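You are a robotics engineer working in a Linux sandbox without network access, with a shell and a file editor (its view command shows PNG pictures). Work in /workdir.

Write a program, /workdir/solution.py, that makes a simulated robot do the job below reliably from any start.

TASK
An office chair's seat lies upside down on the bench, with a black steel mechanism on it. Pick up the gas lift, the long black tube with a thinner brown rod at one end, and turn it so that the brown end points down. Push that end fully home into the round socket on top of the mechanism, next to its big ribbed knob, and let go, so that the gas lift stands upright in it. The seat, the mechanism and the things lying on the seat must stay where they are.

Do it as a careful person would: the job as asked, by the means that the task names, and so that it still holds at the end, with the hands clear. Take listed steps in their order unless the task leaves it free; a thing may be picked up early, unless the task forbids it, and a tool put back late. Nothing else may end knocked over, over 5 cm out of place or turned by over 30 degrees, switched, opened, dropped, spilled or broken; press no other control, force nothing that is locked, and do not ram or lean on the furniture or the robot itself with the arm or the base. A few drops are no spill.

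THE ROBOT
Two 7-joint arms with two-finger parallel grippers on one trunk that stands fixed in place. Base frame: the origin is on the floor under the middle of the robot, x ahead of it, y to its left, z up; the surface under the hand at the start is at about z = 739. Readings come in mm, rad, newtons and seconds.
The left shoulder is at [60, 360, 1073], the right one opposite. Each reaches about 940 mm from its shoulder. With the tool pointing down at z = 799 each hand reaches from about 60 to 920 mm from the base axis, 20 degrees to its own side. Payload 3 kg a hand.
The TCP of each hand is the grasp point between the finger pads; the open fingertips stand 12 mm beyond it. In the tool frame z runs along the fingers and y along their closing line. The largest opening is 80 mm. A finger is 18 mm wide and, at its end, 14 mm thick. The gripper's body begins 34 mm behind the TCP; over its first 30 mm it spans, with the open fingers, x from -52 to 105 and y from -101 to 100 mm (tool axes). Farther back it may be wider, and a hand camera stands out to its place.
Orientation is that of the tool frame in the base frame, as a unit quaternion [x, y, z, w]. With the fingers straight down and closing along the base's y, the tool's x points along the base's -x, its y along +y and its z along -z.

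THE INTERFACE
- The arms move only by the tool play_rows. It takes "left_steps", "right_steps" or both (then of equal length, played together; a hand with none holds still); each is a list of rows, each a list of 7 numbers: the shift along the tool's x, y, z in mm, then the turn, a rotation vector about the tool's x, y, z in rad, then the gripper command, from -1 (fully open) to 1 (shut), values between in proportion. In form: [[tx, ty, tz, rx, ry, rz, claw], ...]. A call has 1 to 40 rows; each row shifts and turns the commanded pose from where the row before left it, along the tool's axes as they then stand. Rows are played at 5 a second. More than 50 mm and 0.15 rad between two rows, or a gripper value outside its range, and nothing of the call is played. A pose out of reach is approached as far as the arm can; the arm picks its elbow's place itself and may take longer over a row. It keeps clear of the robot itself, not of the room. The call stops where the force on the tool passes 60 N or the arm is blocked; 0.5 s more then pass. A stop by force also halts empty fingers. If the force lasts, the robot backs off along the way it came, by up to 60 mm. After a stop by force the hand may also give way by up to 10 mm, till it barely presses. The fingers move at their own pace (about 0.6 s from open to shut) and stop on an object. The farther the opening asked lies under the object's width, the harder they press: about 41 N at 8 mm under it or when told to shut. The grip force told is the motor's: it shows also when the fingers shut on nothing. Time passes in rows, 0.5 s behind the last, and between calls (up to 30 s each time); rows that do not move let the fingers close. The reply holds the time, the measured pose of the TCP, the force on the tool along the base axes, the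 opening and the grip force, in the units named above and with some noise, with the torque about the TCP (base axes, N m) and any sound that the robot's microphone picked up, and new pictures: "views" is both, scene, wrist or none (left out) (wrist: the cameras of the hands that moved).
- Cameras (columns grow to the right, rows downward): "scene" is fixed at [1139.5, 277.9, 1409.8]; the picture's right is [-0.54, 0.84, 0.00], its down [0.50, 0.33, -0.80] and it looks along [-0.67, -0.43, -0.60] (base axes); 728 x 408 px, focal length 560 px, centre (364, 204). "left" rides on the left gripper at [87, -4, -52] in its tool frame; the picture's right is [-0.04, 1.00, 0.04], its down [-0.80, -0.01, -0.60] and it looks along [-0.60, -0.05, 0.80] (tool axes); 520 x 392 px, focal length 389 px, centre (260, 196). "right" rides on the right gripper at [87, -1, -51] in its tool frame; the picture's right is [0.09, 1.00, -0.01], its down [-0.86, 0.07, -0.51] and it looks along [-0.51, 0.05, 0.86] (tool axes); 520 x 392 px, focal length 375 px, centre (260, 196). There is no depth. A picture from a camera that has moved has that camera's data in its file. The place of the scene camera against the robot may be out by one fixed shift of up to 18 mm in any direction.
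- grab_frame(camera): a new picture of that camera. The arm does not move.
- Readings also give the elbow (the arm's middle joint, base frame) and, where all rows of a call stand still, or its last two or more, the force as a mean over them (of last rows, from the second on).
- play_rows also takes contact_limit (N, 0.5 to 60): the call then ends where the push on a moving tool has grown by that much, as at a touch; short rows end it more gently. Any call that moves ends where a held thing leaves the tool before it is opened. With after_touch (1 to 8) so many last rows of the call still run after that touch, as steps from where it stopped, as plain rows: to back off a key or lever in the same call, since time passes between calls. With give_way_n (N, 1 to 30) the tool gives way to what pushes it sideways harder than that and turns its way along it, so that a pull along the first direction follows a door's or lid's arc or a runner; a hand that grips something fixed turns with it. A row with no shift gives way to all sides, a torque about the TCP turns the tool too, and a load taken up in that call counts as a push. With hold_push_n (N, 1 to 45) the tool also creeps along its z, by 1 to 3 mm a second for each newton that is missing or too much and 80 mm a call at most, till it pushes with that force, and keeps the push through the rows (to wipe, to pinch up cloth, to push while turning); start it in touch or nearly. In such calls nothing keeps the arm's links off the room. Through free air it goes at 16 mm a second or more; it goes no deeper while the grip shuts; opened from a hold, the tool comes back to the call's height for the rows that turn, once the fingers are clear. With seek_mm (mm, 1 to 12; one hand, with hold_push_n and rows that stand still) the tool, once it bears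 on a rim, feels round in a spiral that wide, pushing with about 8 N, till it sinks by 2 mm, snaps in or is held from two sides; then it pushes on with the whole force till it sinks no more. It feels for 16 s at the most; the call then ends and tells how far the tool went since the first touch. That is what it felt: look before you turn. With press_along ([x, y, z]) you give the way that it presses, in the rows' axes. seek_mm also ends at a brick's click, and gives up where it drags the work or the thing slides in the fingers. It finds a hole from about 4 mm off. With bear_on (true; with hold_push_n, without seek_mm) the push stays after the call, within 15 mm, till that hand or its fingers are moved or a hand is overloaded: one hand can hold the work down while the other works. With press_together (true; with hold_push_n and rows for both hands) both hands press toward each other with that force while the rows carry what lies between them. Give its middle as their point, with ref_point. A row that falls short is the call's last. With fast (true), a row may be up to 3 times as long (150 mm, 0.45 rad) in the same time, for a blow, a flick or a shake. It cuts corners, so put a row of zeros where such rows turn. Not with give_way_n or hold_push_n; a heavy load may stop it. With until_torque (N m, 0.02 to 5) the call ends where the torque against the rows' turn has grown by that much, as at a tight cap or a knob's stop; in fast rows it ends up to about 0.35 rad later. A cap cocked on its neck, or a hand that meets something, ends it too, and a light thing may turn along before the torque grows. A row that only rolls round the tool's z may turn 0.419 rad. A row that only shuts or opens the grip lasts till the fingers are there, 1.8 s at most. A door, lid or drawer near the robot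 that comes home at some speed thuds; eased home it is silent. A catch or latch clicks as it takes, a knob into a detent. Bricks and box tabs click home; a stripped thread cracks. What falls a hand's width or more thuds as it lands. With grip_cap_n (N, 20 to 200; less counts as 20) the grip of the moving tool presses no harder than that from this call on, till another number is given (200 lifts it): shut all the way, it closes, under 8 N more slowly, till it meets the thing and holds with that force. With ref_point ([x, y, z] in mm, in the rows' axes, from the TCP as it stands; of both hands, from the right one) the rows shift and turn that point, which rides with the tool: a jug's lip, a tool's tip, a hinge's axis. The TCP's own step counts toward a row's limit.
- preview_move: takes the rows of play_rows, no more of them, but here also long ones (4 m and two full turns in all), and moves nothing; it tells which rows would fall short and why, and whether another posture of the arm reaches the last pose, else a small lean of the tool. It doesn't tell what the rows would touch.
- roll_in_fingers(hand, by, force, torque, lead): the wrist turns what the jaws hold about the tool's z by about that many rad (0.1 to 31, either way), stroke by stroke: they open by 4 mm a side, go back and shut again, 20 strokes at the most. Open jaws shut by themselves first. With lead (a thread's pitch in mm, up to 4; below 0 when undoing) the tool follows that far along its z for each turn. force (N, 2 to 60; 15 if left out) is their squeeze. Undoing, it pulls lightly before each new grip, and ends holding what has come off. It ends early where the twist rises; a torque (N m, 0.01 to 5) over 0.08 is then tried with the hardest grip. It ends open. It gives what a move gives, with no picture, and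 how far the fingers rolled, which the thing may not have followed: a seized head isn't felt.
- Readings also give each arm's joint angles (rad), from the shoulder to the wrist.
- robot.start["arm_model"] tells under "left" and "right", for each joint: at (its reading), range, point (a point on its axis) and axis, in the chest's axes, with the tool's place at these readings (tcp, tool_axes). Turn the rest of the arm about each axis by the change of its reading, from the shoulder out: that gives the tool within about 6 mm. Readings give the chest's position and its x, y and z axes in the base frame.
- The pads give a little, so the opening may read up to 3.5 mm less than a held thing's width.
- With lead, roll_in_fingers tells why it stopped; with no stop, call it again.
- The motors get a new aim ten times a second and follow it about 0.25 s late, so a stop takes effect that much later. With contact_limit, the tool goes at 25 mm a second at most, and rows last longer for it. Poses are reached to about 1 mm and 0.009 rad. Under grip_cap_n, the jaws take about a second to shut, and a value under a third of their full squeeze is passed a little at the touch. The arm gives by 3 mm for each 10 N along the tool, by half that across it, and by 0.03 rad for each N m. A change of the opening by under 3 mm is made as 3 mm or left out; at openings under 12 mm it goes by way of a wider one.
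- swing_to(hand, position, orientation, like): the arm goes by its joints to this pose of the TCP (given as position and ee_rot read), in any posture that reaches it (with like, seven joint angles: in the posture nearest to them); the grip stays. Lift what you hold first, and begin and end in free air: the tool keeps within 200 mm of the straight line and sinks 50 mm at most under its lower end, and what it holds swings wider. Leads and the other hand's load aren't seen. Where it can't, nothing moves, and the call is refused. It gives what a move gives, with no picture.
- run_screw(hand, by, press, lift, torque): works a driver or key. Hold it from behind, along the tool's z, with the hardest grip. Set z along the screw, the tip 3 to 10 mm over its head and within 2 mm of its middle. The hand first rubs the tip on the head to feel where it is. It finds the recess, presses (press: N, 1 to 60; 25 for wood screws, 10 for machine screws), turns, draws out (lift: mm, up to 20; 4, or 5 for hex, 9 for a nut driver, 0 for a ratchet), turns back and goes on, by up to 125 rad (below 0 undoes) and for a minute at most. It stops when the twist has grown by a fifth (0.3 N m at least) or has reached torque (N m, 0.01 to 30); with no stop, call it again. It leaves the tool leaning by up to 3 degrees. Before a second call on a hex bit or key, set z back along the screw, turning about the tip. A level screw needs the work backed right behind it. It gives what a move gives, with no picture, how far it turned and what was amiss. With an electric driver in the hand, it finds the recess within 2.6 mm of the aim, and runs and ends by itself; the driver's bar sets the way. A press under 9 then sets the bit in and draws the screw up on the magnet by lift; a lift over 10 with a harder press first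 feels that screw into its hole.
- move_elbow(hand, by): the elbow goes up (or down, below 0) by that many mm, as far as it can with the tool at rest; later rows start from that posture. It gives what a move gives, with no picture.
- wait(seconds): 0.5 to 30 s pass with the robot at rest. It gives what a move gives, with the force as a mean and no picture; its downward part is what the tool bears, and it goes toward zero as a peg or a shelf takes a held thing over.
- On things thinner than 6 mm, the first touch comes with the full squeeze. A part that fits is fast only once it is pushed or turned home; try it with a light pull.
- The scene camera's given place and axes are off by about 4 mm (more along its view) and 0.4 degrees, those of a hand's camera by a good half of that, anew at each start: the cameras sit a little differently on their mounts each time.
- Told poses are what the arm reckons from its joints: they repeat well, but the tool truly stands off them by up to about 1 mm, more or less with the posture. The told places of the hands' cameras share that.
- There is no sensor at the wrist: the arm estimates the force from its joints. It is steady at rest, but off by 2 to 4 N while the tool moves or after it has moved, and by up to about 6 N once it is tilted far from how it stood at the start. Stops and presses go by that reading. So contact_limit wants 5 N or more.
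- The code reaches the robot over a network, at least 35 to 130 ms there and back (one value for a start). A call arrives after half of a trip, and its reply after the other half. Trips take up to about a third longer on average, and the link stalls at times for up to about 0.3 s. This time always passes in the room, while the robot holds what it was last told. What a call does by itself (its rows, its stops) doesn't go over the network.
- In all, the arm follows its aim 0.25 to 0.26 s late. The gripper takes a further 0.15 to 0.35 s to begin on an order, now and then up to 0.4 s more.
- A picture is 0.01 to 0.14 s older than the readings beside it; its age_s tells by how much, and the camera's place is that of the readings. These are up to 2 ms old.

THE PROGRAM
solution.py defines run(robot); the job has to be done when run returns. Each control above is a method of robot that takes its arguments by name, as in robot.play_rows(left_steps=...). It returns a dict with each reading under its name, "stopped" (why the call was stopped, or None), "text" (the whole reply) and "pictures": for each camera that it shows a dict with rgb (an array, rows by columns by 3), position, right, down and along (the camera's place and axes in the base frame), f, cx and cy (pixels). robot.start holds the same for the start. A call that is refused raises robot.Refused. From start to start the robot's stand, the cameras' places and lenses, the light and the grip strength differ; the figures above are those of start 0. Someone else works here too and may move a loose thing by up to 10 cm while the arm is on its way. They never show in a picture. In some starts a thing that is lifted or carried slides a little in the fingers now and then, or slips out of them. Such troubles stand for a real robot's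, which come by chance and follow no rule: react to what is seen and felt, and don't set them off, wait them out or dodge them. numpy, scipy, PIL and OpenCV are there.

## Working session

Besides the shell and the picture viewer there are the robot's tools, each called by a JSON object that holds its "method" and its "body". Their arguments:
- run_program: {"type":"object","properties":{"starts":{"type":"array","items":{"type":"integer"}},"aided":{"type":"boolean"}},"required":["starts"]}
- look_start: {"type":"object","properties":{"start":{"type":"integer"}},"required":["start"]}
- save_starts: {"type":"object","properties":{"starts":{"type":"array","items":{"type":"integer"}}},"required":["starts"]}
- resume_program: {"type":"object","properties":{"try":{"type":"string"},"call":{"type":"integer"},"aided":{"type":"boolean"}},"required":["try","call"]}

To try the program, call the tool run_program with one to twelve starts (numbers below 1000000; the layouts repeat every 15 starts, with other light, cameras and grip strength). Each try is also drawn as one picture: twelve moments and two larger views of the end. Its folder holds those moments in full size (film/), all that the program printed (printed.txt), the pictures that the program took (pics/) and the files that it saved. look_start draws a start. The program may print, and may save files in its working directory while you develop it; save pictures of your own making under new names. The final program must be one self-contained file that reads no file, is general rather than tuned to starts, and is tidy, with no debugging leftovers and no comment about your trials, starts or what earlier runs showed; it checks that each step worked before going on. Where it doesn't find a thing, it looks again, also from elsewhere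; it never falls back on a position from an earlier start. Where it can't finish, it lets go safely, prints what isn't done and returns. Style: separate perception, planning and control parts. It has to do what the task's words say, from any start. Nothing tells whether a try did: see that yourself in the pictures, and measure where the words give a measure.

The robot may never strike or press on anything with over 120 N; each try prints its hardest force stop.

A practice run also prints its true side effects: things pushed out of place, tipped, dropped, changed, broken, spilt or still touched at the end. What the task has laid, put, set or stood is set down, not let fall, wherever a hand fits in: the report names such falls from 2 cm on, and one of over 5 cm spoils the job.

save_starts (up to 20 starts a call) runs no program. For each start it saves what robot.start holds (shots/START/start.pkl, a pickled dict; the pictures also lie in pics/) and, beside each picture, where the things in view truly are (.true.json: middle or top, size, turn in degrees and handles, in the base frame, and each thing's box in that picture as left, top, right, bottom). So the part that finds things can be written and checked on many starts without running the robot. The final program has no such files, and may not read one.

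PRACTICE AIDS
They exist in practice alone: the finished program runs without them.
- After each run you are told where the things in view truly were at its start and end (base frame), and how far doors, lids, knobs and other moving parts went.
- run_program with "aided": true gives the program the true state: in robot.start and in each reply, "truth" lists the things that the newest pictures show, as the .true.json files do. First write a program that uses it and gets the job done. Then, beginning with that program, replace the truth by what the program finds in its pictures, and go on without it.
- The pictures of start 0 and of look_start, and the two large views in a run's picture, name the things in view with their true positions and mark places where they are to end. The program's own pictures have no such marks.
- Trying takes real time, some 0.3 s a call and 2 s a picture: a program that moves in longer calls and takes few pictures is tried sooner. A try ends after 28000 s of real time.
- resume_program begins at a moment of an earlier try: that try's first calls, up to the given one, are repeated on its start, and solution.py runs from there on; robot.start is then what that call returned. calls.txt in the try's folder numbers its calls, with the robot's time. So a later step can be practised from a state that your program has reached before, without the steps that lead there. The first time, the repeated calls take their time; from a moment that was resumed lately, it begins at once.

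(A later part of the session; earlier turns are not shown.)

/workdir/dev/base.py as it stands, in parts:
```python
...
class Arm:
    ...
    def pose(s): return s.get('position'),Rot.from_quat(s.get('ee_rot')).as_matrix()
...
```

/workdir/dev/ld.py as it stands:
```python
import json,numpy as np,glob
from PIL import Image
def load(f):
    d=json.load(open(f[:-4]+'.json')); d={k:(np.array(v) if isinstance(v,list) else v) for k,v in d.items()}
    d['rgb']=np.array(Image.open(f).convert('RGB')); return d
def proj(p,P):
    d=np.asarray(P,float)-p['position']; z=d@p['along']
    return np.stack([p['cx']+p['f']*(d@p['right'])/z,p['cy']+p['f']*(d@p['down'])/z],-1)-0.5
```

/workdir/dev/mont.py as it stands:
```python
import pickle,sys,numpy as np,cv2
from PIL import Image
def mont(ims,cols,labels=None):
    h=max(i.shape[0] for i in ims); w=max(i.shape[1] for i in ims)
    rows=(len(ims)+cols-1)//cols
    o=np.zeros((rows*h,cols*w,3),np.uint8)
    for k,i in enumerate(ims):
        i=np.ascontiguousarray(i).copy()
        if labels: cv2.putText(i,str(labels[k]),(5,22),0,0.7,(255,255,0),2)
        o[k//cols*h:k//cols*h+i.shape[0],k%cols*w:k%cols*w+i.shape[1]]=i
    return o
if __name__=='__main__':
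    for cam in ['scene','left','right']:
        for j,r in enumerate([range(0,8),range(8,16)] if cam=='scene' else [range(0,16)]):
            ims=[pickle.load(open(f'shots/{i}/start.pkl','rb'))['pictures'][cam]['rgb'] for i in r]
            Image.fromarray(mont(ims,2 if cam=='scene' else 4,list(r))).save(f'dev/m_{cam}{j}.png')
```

View /workdir/dev/o.png

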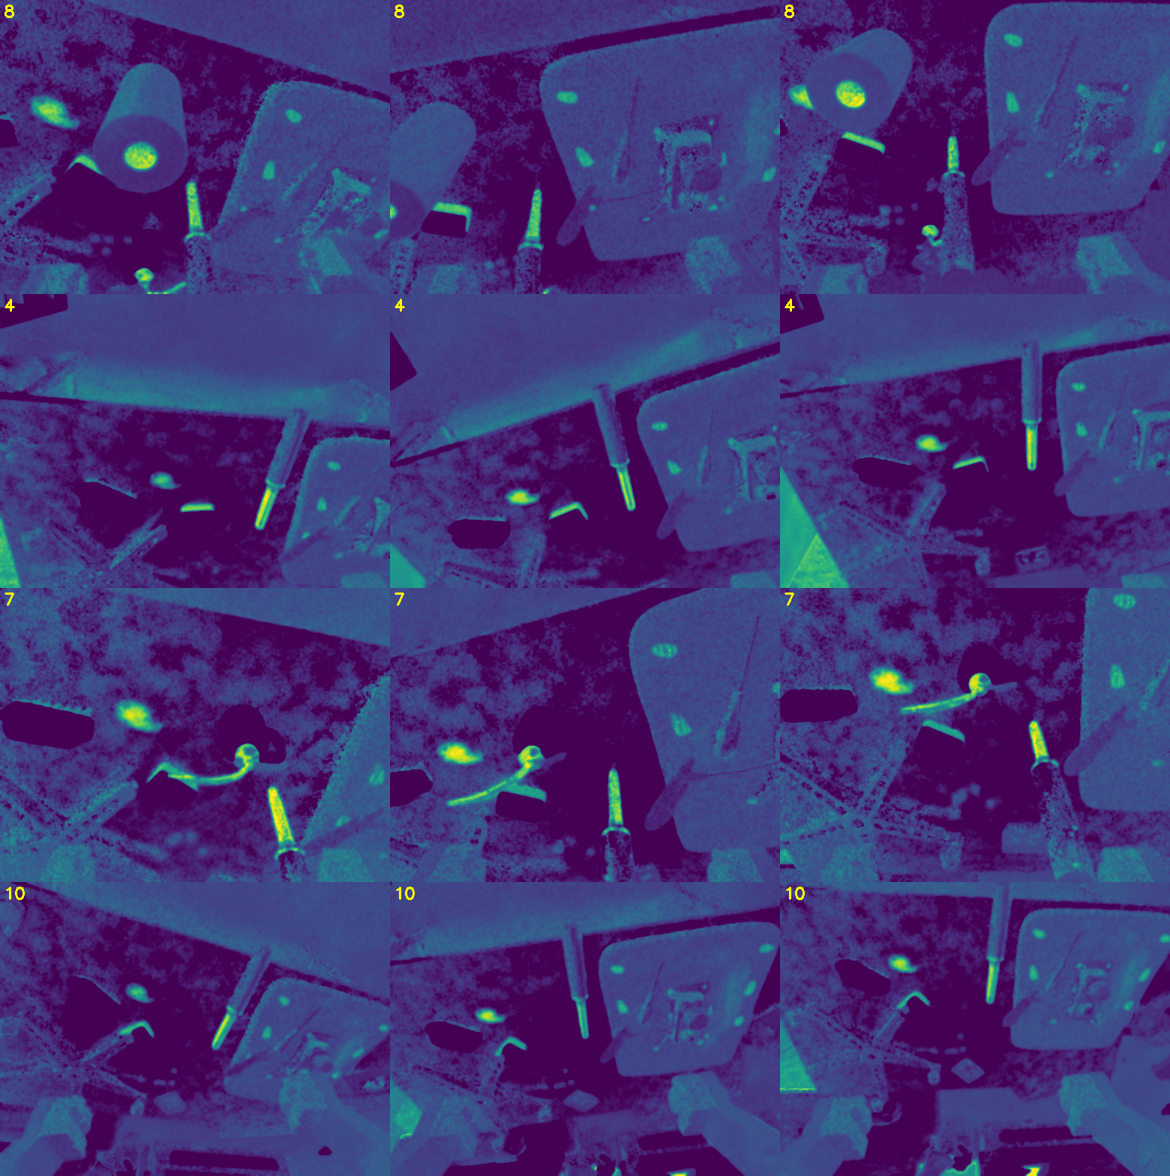

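```bash
cd /workdir; mkdir -p src; cat > src/a_head.py <<'E'
"""Stand an office chair's gas lift, brown end down, in the socket of the seat mechanism.

Both hand cameras survey the bench. One hand grips the black tube, turns it upright and, if the socket is
beyond its reach, passes it to the other. The free hand watches rod and socket from two sides to line them
up. The rod is lowered by feel, pushed home, checked and released.

Parts: geometry, perception, planning, control, the job. Units: mm, rad, N; base frame unless noted.
"""
from dataclasses import dataclass, replace
from itertools import combinations, product

import cv2
import numpy as np
from scipy.optimize import least_squares
from scipy.spatial.transform import Rotation

# Shape of the gas lift at scale 1, as stations along its axis from the tip of the brown rod.
ROD_END, BAND, LENGTH = 162.0, 170.0, 380.0
ROD_RADIUS, TUBE_RADIUS = 14.0, 25.0
PROFILE = ((0.0, 30.0, ROD_END, ROD_END + 0.1, 330.0, LENGTH),
           (12.5, ROD_RADIUS, ROD_RADIUS, TUBE_RADIUS, TUBE_RADIUS, 22.5))

# Shape of the mechanism at scale 1, measured from the middle of the socket's mouth.
SOCKET_RADIUS, SOCKET_DEPTH = 14.2, 30.0
KNOB_DISTANCE, KNOB_HEIGHT = 86.0, 40.0


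class Trouble(Exception):
    """A step did not work; the message tells which."""


# ======================================================================================================
# Geometry
# ======================================================================================================

UP = np.array([0.0, 0.0, 1.0])


def norm(v):
    return np.linalg.norm(v, axis=-1)


def unit(v):
    v = np.asarray(v, float)
    return v / np.maximum(norm(v), 1e-9)[..., None]


def across(v, axis=UP):
    """The part of v that is square to a unit axis."""
    return v - axis * (v @ axis)


def angle_between(a, b):
    return float(np.arccos(np.clip(unit(a) @ unit(b), -1.0, 1.0)))


def azimuth(v):
    return float(np.arctan2(v[1], v[0]))


def heading(yaw, dip=0.0):
    """Unit vector with the given azimuth that points below the level by dip."""
    return np.array([np.cos(yaw) * np.cos(dip), np.sin(yaw) * np.cos(dip), -np.sin(dip)])


def rotation(vector):
    return Rotation.from_rotvec(vector).as_matrix()


def rotation_vector(matrix):
    return Rotation.from_matrix(matrix).as_rotvec()


def rotation_onto(a, b):
    """The shortest rotation that takes direction a to direction b."""
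    return rotation(unit(np.cross(a, b)) * angle_between(a, b))


def axes_from(z, x):
    """Rotation matrix with the given z axis and its x axis as near to x as can be."""
    z = unit(z)
    x = unit(across(np.asarray(x, float), z))
    return np.column_stack([x, np.cross(z, x), z])


@dataclass(frozen=True)
class Pose:
    position: np.ndarray
    axes: np.ndarray

    def __matmul__(self, other):
        return Pose(self.place(other.position), self.axes @ other.axes)

    def inverse(self):
        return Pose(-self.position @ self.axes, self.axes.T)

    def place(self, points):
        return self.position + np.asarray(points, float) @ self.axes.T

    def shifted(self, by):
        return Pose(self.position + by, self.axes)

    def backed(self, by):
        """This tool pose, drawn back along the fingers."""
        return self.shifted(-by * self.axes[:, 2])

    def at_height(self, z):
        return self.shifted(UP * (z - self.position[2]))


E
cat > src/b_perception.py <<'E'
# ======================================================================================================
# Perception
# ======================================================================================================

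class View:
    """A picture with its camera, and maps of it that don't depend on exposure or colour cast."""

    def __init__(self, picture):
        axes = np.column_stack([picture[name] for name in ("right", "down", "along")])
        self.pose = Pose(np.array(picture["position"], float), Rotation.from_matrix(axes).as_matrix())
        self.eye = self.pose.position
        self.focal = picture["f"]
        self.centre = np.array([picture["cx"], picture["cy"]]) - 0.5
        rgb = np.asarray(picture["rgb"], np.float32)
        self.size = np.array(rgb.shape[1::-1])
        grey = cv2.GaussianBlur(rgb.mean(axis=2), (0, 0), 0.7)
        self.grey = grey / max(float(np.median(grey)), 1.0)
        tint = -np.diff(np.log(cv2.GaussianBlur(rgb, (0, 0), 1.1) + 8.0), axis=2)
        tint -= np.median(tint, axis=(0, 1))
        self.brown = np.clip(cv2.GaussianBlur(tint, (0, 0), 0.8).min(axis=2) / 0.1, 0.0, 1.0)
        self.shades = np.dstack([2.0 * np.sqrt(self.grey), tint]).astype(np.float32)

    def depth(self, points):
        return (points - self.eye) @ self.pose.axes[:, 2]

    def pixels_per_mm(self, points):
        return self.focal / np.maximum(self.depth(points), 20.0)

    def project(self, points):
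        return self.centre + ((points - self.eye) @ self.pose.axes[:, :2]) * self.pixels_per_mm(points)[..., None]

    def shows(self, points, border=4):
        pixels = self.project(points)
        return (self.depth(points) > 20.0) & np.all((pixels > border) & (pixels < self.size - border), axis=-1)

    def rays(self, pixels):
        return unit((pixels - self.centre) / self.focal @ self.pose.axes[:, :2].T + self.pose.axes[:, 2])


def sample(image, pixels):
    """Interpolated values of an image at an array of (column, row) places."""
    grid = pixels.reshape(len(pixels), -1, 2).astype(np.float32)
    values = cv2.remap(image, grid, None, cv2.INTER_LINEAR, borderMode=cv2.BORDER_REPLICATE)
    return values.reshape(pixels.shape[:-1] + image.shape[2:])


@dataclass(frozen=True)
class Outline:
    """Short pieces of the edges that a shape is expected to show in a view."""
    middles: np.ndarray
    halves: np.ndarray
    visible: np.ndarray


@dataclass(frozen=True)
class GasLift:
    tip: np.ndarray
    axis: np.ndarray
    scale: float = 1.0

    def point(self, station):
        return self.tip + np.multiply.outer(np.asarray(station) * self.scale, self.axis)

    def station(self, point):
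        return float((point - self.tip) @ self.axis) / self.scale

    def tilt(self):
        return angle_between(self.axis, UP)

    def placed(self, pose):
        return GasLift(pose.place(self.tip), pose.axes @ self.axis, self.scale)

    def gap(self, other):
        """The largest distance between like points of two gas lifts."""
        return float(norm(self.point([0.0, LENGTH]) - other.point([0.0, LENGTH])).max())

    def varied(self, change):
        """Shifted (3 values), turned about the rod's inner end (3) and rescaled (1)."""
        axis = unit(self.axis + np.cross(change[3:6], self.axis))
        scale = self.scale + change[6]
        return GasLift(self.point(ROD_END) + change[:3] - axis * ROD_END * scale, axis, scale)

    def outline(self, view):
        to_eye = across(view.eye - self.tip, self.axis)
        distance, near = max(norm(to_eye), 40.0), unit(to_eye)
        side = np.cross(self.axis, near)
        eye_station = self.station(view.eye)

        stations = np.tile(np.r_[np.arange(6.0, ROD_END - 4, 9.0), np.arange(BAND + 12, LENGTH - 4, 9.0)], 2)
        signs = np.repeat([1.0, -1.0], len(stations) // 2)
        radii = np.interp(stations, *PROFILE) * self.scale
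        sine = radii / distance
        flanks = self.point(stations) + np.outer(radii * sine, near) \
            + np.outer(radii * signs * np.sqrt(1.0 - sine ** 2), side)
        hidden = max(eye_station - ROD_END, 0.0) / distance * TUBE_RADIUS + 4.0
        flank_seen = (stations > ROD_END) | (stations < ROD_END - hidden)

        turns = np.tile(np.linspace(-0.9, 0.9, 6), 2)
        ends = np.repeat([0.0, LENGTH], len(turns) // 2)
        end_radii = np.interp(ends, *PROFILE)[:, None] * self.scale
        spokes = np.outer(np.cos(turns), near) + np.outer(np.sin(turns), side)
        return Outline(np.vstack([flanks, self.point(ends) + spokes * end_radii]),
                       np.vstack([np.tile(self.axis * 4.5, (len(flanks), 1)),
                                  np.cross(self.axis, spokes) * end_radii * 0.18]),
                       np.r_[flank_seen, np.ones(len(ends), bool)])

    @staticmethod
    def edge_strength(slopes):
        return norm(slopes)


@dataclass(frozen=True)
class Socket:
    mouth: np.ndarray
    scale: float = 1.0

    def varied(self, change):
        """Shifted (3 values) and rescaled (1)."""
        return Socket(self.mouth + change[:3], self.scale + change[3])

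    def outline(self, view):
        spokes = level_circle(40) * SOCKET_RADIUS * self.scale
        return Outline(self.mouth + spokes, np.cross(UP, spokes) * 0.08, np.ones(len(spokes), bool))

    @staticmethod
    def edge_strength(slopes):
        """Only a step from the dark bore out to the lighter rim counts."""
        return np.maximum(slopes[..., 0], 0.0)


def level_circle(count):
    turns = np.linspace(0.0, 2.0 * np.pi, count, endpoint=False)
    return np.column_stack([np.cos(turns), np.sin(turns), np.zeros(count)])


class EdgeMatch:
    """For each visible piece of a shape's outline, the strongest edge within reach (mm) in one view."""

    STEP = 0.5

    def __init__(self, shape, view, reach):
        outline = shape.outline(view)
        self.view = view
        self.used = outline.visible & view.shows(outline.middles)
        if not self.used.any():
            return
        middles, halves = outline.middles[self.used], outline.halves[self.used]
        pixels = view.project(middles)
        tangents = (view.project(middles + halves) - view.project(middles - halves)) / 2.0
        self.normals = unit(tangents[:, ::-1] * [-1.0, 1.0])
        self.noise = np.hypot(0.5, 0.3 * view.pixels_per_mm(middles))
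        spans = np.clip(reach * view.pixels_per_mm(middles), 2.5, 50.0)[:, None]

        offsets = np.arange(-np.ceil(spans.max()) - 1.5, np.ceil(spans.max()) + 1.6, self.STEP)
        grid = pixels[:, None, None] + offsets[:, None, None] * self.normals[:, None, None] \
            + np.linspace(-1.0, 1.0, 7)[:, None] * tangents[:, None, None]
        shades = sample(view.shades, grid).mean(axis=2)
        strength, offsets = shape.edge_strength(shades[:, 2:] - shades[:, :-2]), offsets[1:-1]
        favour = (np.abs(offsets) <= spans) * (1.0 - 0.5 * (offsets / spans) ** 2)
        best = np.clip(np.argmax(strength * favour, axis=1), 1, len(offsets) - 2)
        before, peak, after = (strength[np.arange(len(best)), best + i] for i in (-1, 0, 1))
        fraction = np.clip(0.5 * (after - before) / np.maximum(2.0 * peak - before - after, 1e-6), -0.5, 0.5)
        self.edges = pixels + (offsets[best] + fraction * self.STEP)[:, None] * self.normals
        self.weights = np.clip(peak / 0.06, 0.0, 1.0)

    def misses(self, shape):
        """Distances from the shape's outline to the edges, in units of their noise."""
        pixels = self.view.project(shape.outline(self.view).middles[self.used])
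        return np.sum((pixels - self.edges) * self.normals, axis=1) / self.noise


def fit_shape(guess, views, spread, reaches):
    """Pull a shape onto the edges in the views. spread tells how far each of its values may be off."""
    spread = np.asarray(spread, float)
    change = np.zeros(len(spread))
    for reach in reaches:
        shape = guess.varied(change * spread)
        matches = [m for m in (EdgeMatch(shape, view, reach) for view in views) if m.used.any()]
        if not matches:
            break

        def misses(values):
            varied = guess.varied(values * spread)
            return np.concatenate([m.misses(varied) for m in matches])

        start = misses(change)
        slopes = np.column_stack([(misses(change + 0.01 * e) - start) / 0.01 for e in np.eye(len(change))])
        weights = np.concatenate([m.weights for m in matches])
        step = np.zeros(len(change))
        for width in np.geomspace(max(reach, 1.0), 1.0, 8):
            weighted = slopes.T * (weights / (1.0 + ((start + slopes @ step) / width) ** 2))
            step = -np.linalg.solve(weighted @ slopes + np.eye(len(change)), weighted @ start + change)
        change = change + step
    return guess.varied(change * spread)


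def edge_support(shape, view):
    """The share of a shape's outline that lies on edges, or None if the view shows too little of it."""
    match = EdgeMatch(shape, view, 7.0)
    if match.used.sum() < 20:
        return None
    return float(np.mean((np.abs(match.misses(shape)) < 1.8) * (match.weights > 0.3)))


def fit_gas_lift(guess, views, shift=20.0, turn=0.15, rescale=0.05, reaches=(14, 9, 6, 4, 2.5)):
    return fit_shape(guess, views, [shift] * 3 + [turn] * 3 + [rescale], reaches)


def brown_support(lift, view):
    """How much browner the view is on the rod than beside it and on the tube, or None if it's out of view."""
    rod = lift.point(np.linspace(5.0, 110.0, 12))
    rod = rod[view.shows(rod)]
    if len(rod) < 4:
        return None
    side = unit(np.cross(lift.axis, lift.tip - view.eye)) * lift.scale
    on, left, right = (sample(view.brown, view.project(rod[:, None] + np.outer(offsets, side))).mean()
                       for offsets in ((-7.0, 0.0, 7.0), (-30.0, -24.0), (24.0, 30.0)))
    tube = lift.point(np.linspace(190.0, 300.0, 8))
    on_tube = np.mean(sample(view.brown, view.project(tube)) * view.shows(tube))
    return float(on - max(left, right, on_tube))


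def gas_lift_support(lift, view):
    """How well one view bears a gas lift out (0 to 1), allowing for that camera's own small error."""
    lift = fit_gas_lift(lift, [view], shift=1.0, turn=0.002, rescale=0.001, reaches=(5, 3))
    edges, brown = edge_support(lift, view), brown_support(lift, view)
    if edges is None or brown is None:
        return 0.0
    return edges * float(np.clip(brown / 0.4, 0.0, 1.0))


def brown_streaks(view):
    """Rays to the two ends of each longish brown patch."""
    mask = cv2.morphologyEx((view.brown > 0.55).astype(np.uint8), cv2.MORPH_CLOSE, np.ones((3, 3)))
    count, labels, stats, _ = cv2.connectedComponentsWithStats(cv2.morphologyEx(mask, cv2.MORPH_OPEN, np.ones((5, 5))))
    streaks = []
    for label in 1 + np.argsort(-stats[1:count, cv2.CC_STAT_AREA])[:14]:
        pixels = np.argwhere(labels == label)[:, ::-1].astype(float)
        middle = pixels.mean(axis=0)
        variances, directions = np.linalg.eigh(np.cov(pixels.T))
        if len(pixels) > 80 and variances[1] > 2.5 * variances[0]:
            ends = np.percentile((pixels - middle) @ directions[:, 1], [3, 97])
            streaks.append(view.rays(middle + np.outer(ends, directions[:, 1])))
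    return streaks


def streak_in_space(eyes, streaks):
    """The two ends of a streak seen from several eyes, or None if the sightings don't agree."""
    ends = []
    for end in (0, 1):
        planes = unit([np.cross(*streak) for streak in streaks])
        cuts = np.cross(planes, [streak[end] for streak in streaks])
        normals = np.vstack([planes, 0.12 * cuts])
        levels = np.sum(normals * np.vstack([eyes, eyes]), axis=1)
        point = np.linalg.lstsq(normals, levels, rcond=None)[0]
        ranges = [(point - eye) @ streak[end] for eye, streak in zip(eyes, streaks)]
        if norm(normals @ point - levels) > 6.0 or min(ranges) < 80.0 or max(ranges) > 1400.0:
            return None
        ends.append(point)
    return ends


def find_gas_lift(views):
    """The gas lift in any pose, from at least two views of it; None if they don't show it."""
    guesses = []
    for (first, streaks_a), (second, streaks_b) in combinations([(v, brown_streaks(v)) for v in views], 2):
        if norm(first.eye - second.eye) < 60.0:
            continue
        for a, b, order in product(streaks_a, streaks_b, (1, -1)):
            ends = streak_in_space([first.eye, second.eye], [a, b[::order]])
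            if ends and 60.0 < norm(ends[1] - ends[0]) < 230.0:
                guesses += [GasLift(tip, unit(other - tip)) for tip, other in (ends, ends[::-1])]
    guesses.sort(key=lambda guess: -sum(max(brown_support(guess, view) or 0.0, 0.0) for view in views))

    tried, best, best_score = [], None, 0.0
    for guess in guesses:
        if len(tried) == 12:
            break
        if any(guess.gap(other) < 25.0 for other in tried):
            continue
        tried.append(guess)
        showing = [view for view in views if (brown_support(guess, view) or 0.0) > 0.15]
        lift = fit_gas_lift(fit_gas_lift(guess, showing, rescale=0.005, reaches=(25, 18, 12)), showing)
        supports = sorted((gas_lift_support(lift, view) for view in showing), reverse=True)
        score = sum(support ** 2 for support in supports)
        if len(supports) > 1 and supports[1] > 0.55 and 0.85 < lift.scale < 1.17 and score > best_score:
            best, best_score = lift, score
    return best


def dark_mouths(view):
    """Dark patches that look like a level circle, each as a socket of scale 1 at the distance that fits."""
    found = []
    for level in (0.55, 0.4, 0.3, 0.22, 0.15):
        contours, _ = cv2.findContours((view.grey < level).astype(np.uint8), cv2.RETR_LIST, cv2.CHAIN_APPROX_NONE)
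        for contour in contours:
            if not 25.0 < -cv2.contourArea(contour, oriented=True) < 6000.0:
                continue
            rays = view.rays(contour[:, 0].astype(float))
            if rays[:, 2].max() > -0.25:
                continue
            flat = rays[:, :2] / -rays[:, 2:]
            middle = np.linalg.lstsq(np.c_[2.0 * flat, np.ones(len(flat))], np.sum(flat ** 2, axis=1), rcond=None)[0][:2]
            radii = norm(flat - middle) + 0.5 / (view.focal * -rays[:, 2])
            mouth = view.eye + np.r_[middle, -1.0] * SOCKET_RADIUS / radii.mean()
            is_new = all(norm(view.project(mouth) - view.project(other.mouth)) > 3.0 for other in found)
            if radii.std() < 0.1 * radii.mean() and norm(mouth - view.eye) < 1300.0 and is_new:
                found.append(Socket(mouth))
    return [fit_socket(socket, [view], shift=60.0, rescale=0.001) for socket in found]


def fit_socket(guess, views, shift=10.0, rescale=0.1, reaches=(4, 3, 2)):
    return fit_shape(guess, views, [shift] * 3 + [rescale], reaches)


def socket_support(socket, view):
    """How well one view bears a socket out (0 to 1), allowing for that camera's own small error."""
    socket = fit_socket(socket, [view], shift=1.5, rescale=0.001, reaches=(6, 3))
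    bore = sample(view.grey, view.project(socket.mouth + level_circle(12) * 0.5 * SOCKET_RADIUS))
    return (edge_support(socket, view) or 0.0) * float(np.median(bore) < 0.4)


def find_socket(views):
    """The socket, from at least two views of it; None if they don't show it."""
    best, best_score = None, 0.0
    for (first, mouths_a), (second, mouths_b) in combinations([(v, dark_mouths(v)) for v in views], 2):
        for a, b in product(mouths_a, mouths_b):
            spans = np.column_stack([a.mouth - first.eye, second.eye - b.mouth])
            scales = np.linalg.lstsq(spans, second.eye - first.eye, rcond=None)[0]
            if norm(first.eye + spans @ scales - second.eye) > 12.0 or np.abs(scales - 1.0).max() > 0.25 \
                    or angle_between(spans[:, 0], -spans[:, 1]) < 0.12:
                continue
            guess = Socket(first.eye + spans[:, 0] * scales[0], float(scales.mean()))
            socket = fit_socket(guess, [view for view in views if socket_support(guess, view) > 0.6])
            supports = sorted((socket_support(socket, view) for view in views), reverse=True)
            score = sum(support ** 2 for support in supports)
            if supports[1] > 0.8 and score > best_score:
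                best, best_score = socket, score
    return best


E
cat > dev/P.py <<'E'
import sys,glob; sys.path.insert(0,'dev')
exec(open('src/a_head.py').read()+open('src/b_perception.py').read())
import pickle,time
from ld import load
from mont import mont
from PIL import Image
np.set_printoptions(precision=2,suppress=True,linewidth=220)
def true_lift(T):
    g=np.array(T['gas lift']['centre']); o=np.array(T['gas lift outer tube']['centre']); k=T['gas lift']['size'][2]/180
    a=unit(o-g); return GasLift(g-a*90*k,a,k)
def true_socket(T,k):
    p=np.array(T['tilt housing']['pivot']); return Socket(p+UP*48.8*k,k)
def draw(pic,*shapes,z=1):
    v=View(pic); im=cv2.resize((255*(pic['rgb']/255.)**0.7).astype(np.uint8),None,fx=z,fy=z,interpolation=cv2.INTER_CUBIC)
    for s,c in zip(shapes,[(255,0,0),(0,255,0),(0,255,255),(255,255,0)]):
        if s is None: continue
        o=s.outline(v)
        for u in v.project(o.middles[o.visible&v.shows(o.middles)]): cv2.circle(im,tuple(np.round((u+.5)*z-.5).astype(int)),1,c,-1)
    return im
E
cat > dev/t1.py <<'E'
from P import *
for f in sorted(glob.glob('runs/010_*/survey.pkl')):
    D=pickle.load(open(f,'rb')); T={t['name']:t for t in D[0][1]}; L=true_lift(T); S=true_socket(T,L.scale)
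    V=[View(p[c]) for p,_ in D[1:] for c in('right','left')]
    t=time.time(); l=find_gas_lift(V); t1=time.time(); s=find_socket(V); t2=time.time()
    print(f[9:-11],round(t1-t,1),round(t2-t1,1))
    if l: print('  lift',l.tip-L.tip,l.point(300)-L.point(300),round(l.scale/L.scale,3),np.array([gas_lift_support(l,v) for v in V]))
    else: print('  NO lift',np.array([gas_lift_support(L,v) for v in V]))
    if s: print('  sock',s.mouth-S.mouth,round(s.scale/S.scale,3),np.array([socket_support(s,v) for v in V]),[len(dark_mouths(v)) for v in V])
    else: print('  NO sock',np.array([socket_support(S,v) for v in V]),[len(dark_mouths(v)) for v in V])
E
python3 dev/t1.py
```

```text
start10 1.7 0.4
  NO lift [0.41 0.64 0.44 0.75 0.49 0.64]
  sock [0.11 6.54 2.17] 0.869 [0.   1.   1.   1.   0.97 1.  ] [5, 6, 6, 7, 4, 3]
start12 1.5 0.3
  lift [-2.98  2.14  8.42] [37.67 -3.01 -0.58] 0.873 [0.61 0.63 0.53 0.58 0.57 0.69]
  sock [ 3.74 -0.13  1.7 ] 0.941 [0.82 1.   1.   1.   0.   1.  ] [4, 6, 5, 5, 5, 4]
start26 1.8 0.3
  lift [-15.88  -5.82   9.04] [-4.48 -4.88 -5.96] 0.961 [0.6  0.49 0.45 0.52 0.64 0.54]
  sock [ 257.2  -654.51  -84.17] 0.945 [1.   0.75 0.97 0.   1.   0.93] [6, 5, 3, 3, 6, 2]
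start3 1.1 0.7
  lift [-1.82 -1.26  6.51] [ 4.38 -0.59  3.09] 0.99 [0.97 0.97 0.95 0.19 0.99 0.77]
  sock [ 3.74 -2.19  0.76] 0.918 [1. 1. 1. 1. 1. 1.] [7, 6, 5, 8, 4, 6]
start4 1.8 0.4
  lift [ -70.62 -238.89  -23.62] [ 147.17 -524.34 -106.93] 1.107 [0.28 0.   0.41 0.61 0.39 0.56]
  sock [1.43 2.48 2.36] 0.855 [0.   1.   0.72 1.   1.   1.  ] [4, 7, 5, 6, 5, 2]
start6 0.9 0.3
  lift [-2.02  2.04 -0.51] [ 3.48  2.29 -0.44] 1.0 [0.93 0.   0.97 0.   0.96 0.  ]
  sock [ 1.43 -1.61 -4.71] 0.888 [0.   1.   0.76 1.   0.   1.  ] [5, 5, 9, 8, 4, 7]
start7 1.5 0.2
  lift [-0.35  3.21  0.81] [ -1.83   3.74 -15.76] 0.949 [1.   0.84 1.   0.07 0.92 0.93]
  sock [ 3.87 -0.27 -1.19] 0.928 [0. 1. 0. 1. 0. 1.] [0, 6, 3, 7, 3, 8]
start8 1.7 0.5
  lift [-5.48  3.81 10.33] [1.33 2.71 3.68] 0.979 [0.91 0.93 0.96 0.72 0.98 0.85]
  sock [-4.62 -0.31  7.21] 0.86 [0.  1.  0.9 1.  1.  1. ] [2, 5, 3, 8, 2, 4]
```

```bash
cd /workdir && ls && ls dev src runs && cat src/a_head.py
```

```text
dev
pics
runs
shots
solution.py
src
start0
dev:
P.py
base.py
col.py
e1.py
e2.py
e3.py
e4.py
geo.py
ld.py
m_left0.png
m_right0.png
m_scene0.png
m_scene1.png
mont.py
o.png
o1.png
reach.py
show.py
sock.py
t1.py
tr.py

runs:
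005_start0
005_start1
006_start0
007_start1
008_start0
009_start1
010_start10
010_start12
010_start26
010_start3
010_start4
010_start6
010_start7
010_start8

src:
a_head.py
b_perception.py
"""Stand an office chair's gas lift, brown end down, in the socket of the seat mechanism.

Both hand cameras survey the bench. One hand grips the black tube, turns it upright and, if the socket is
beyond its reach, passes it to the other. The free hand watches rod and socket from two sides to line them
up. The rod is lowered by feel, pushed home, checked and released.

Parts: geometry, perception, planning, control, the job. Units: mm, rad, N; base frame unless noted.
"""
from dataclasses import dataclass, replace
from itertools import combinations, product

import cv2
import numpy as np
from scipy.optimize import least_squares
from scipy.spatial.transform import Rotation

# Shape of the gas lift at scale 1, as stations along its axis from the tip of the brown rod.
ROD_END, BAND, LENGTH = 162.0, 170.0, 380.0
ROD_RADIUS, TUBE_RADIUS = 14.0, 25.0
PROFILE = ((0.0, 30.0, ROD_END, ROD_END + 0.1, 330.0, LENGTH),
           (12.5, ROD_RADIUS, ROD_RADIUS, TUBE_RADIUS, TUBE_RADIUS, 22.5))

# Shape of the mechanism at scale 1, measured from the middle of the socket's mouth.
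SOCKET_RADIUS, SOCKET_DEPTH = 14.2, 30.0
KNOB_DISTANCE, KNOB_HEIGHT = 86.0, 40.0


class Trouble(Exception):
    """A step did not work; the message tells which."""


# ======================================================================================================
# Geometry
# ======================================================================================================

UP = np.array([0.0, 0.0, 1.0])


def norm(v):
    return np.linalg.norm(v, axis=-1)


def unit(v):
    v = np.asarray(v, float)
    return v / np.maximum(norm(v), 1e-9)[..., None]


def across(v, axis=UP):
    """The part of v that is square to a unit axis."""
    return v - axis * (v @ axis)


def angle_between(a, b):
    return float(np.arccos(np.clip(unit(a) @ unit(b), -1.0, 1.0)))


def azimuth(v):
    return float(np.arctan2(v[1], v[0]))


def heading(yaw, dip=0.0):
    """Unit vector with the given azimuth that points below the level by dip."""
    return np.array([np.cos(yaw) * np.cos(dip), np.sin(yaw) * np.cos(dip), -np.sin(dip)])


def rotation(vector):
    return Rotation.from_rotvec(vector).as_matrix()


def rotation_vector(matrix):
    return Rotation.from_matrix(matrix).as_rotvec()


def rotation_onto(a, b):
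    """The shortest rotation that takes direction a to direction b."""
    return rotation(unit(np.cross(a, b)) * angle_between(a, b))


def axes_from(z, x):
    """Rotation matrix with the given z axis and its x axis as near to x as can be."""
    z = unit(z)
    x = unit(across(np.asarray(x, float), z))
    return np.column_stack([x, np.cross(z, x), z])


@dataclass(frozen=True)
class Pose:
    position: np.ndarray
    axes: np.ndarray

    def __matmul__(self, other):
        return Pose(self.place(other.position), self.axes @ other.axes)

    def inverse(self):
        return Pose(-self.position @ self.axes, self.axes.T)

    def place(self, points):
        return self.position + np.asarray(points, float) @ self.axes.T

    def shifted(self, by):
        return Pose(self.position + by, self.axes)

    def backed(self, by):
        """This tool pose, drawn back along the fingers."""
        return self.shifted(-by * self.axes[:, 2])

    def at_height(self, z):
        return self.shifted(UP * (z - self.position[2]))
```

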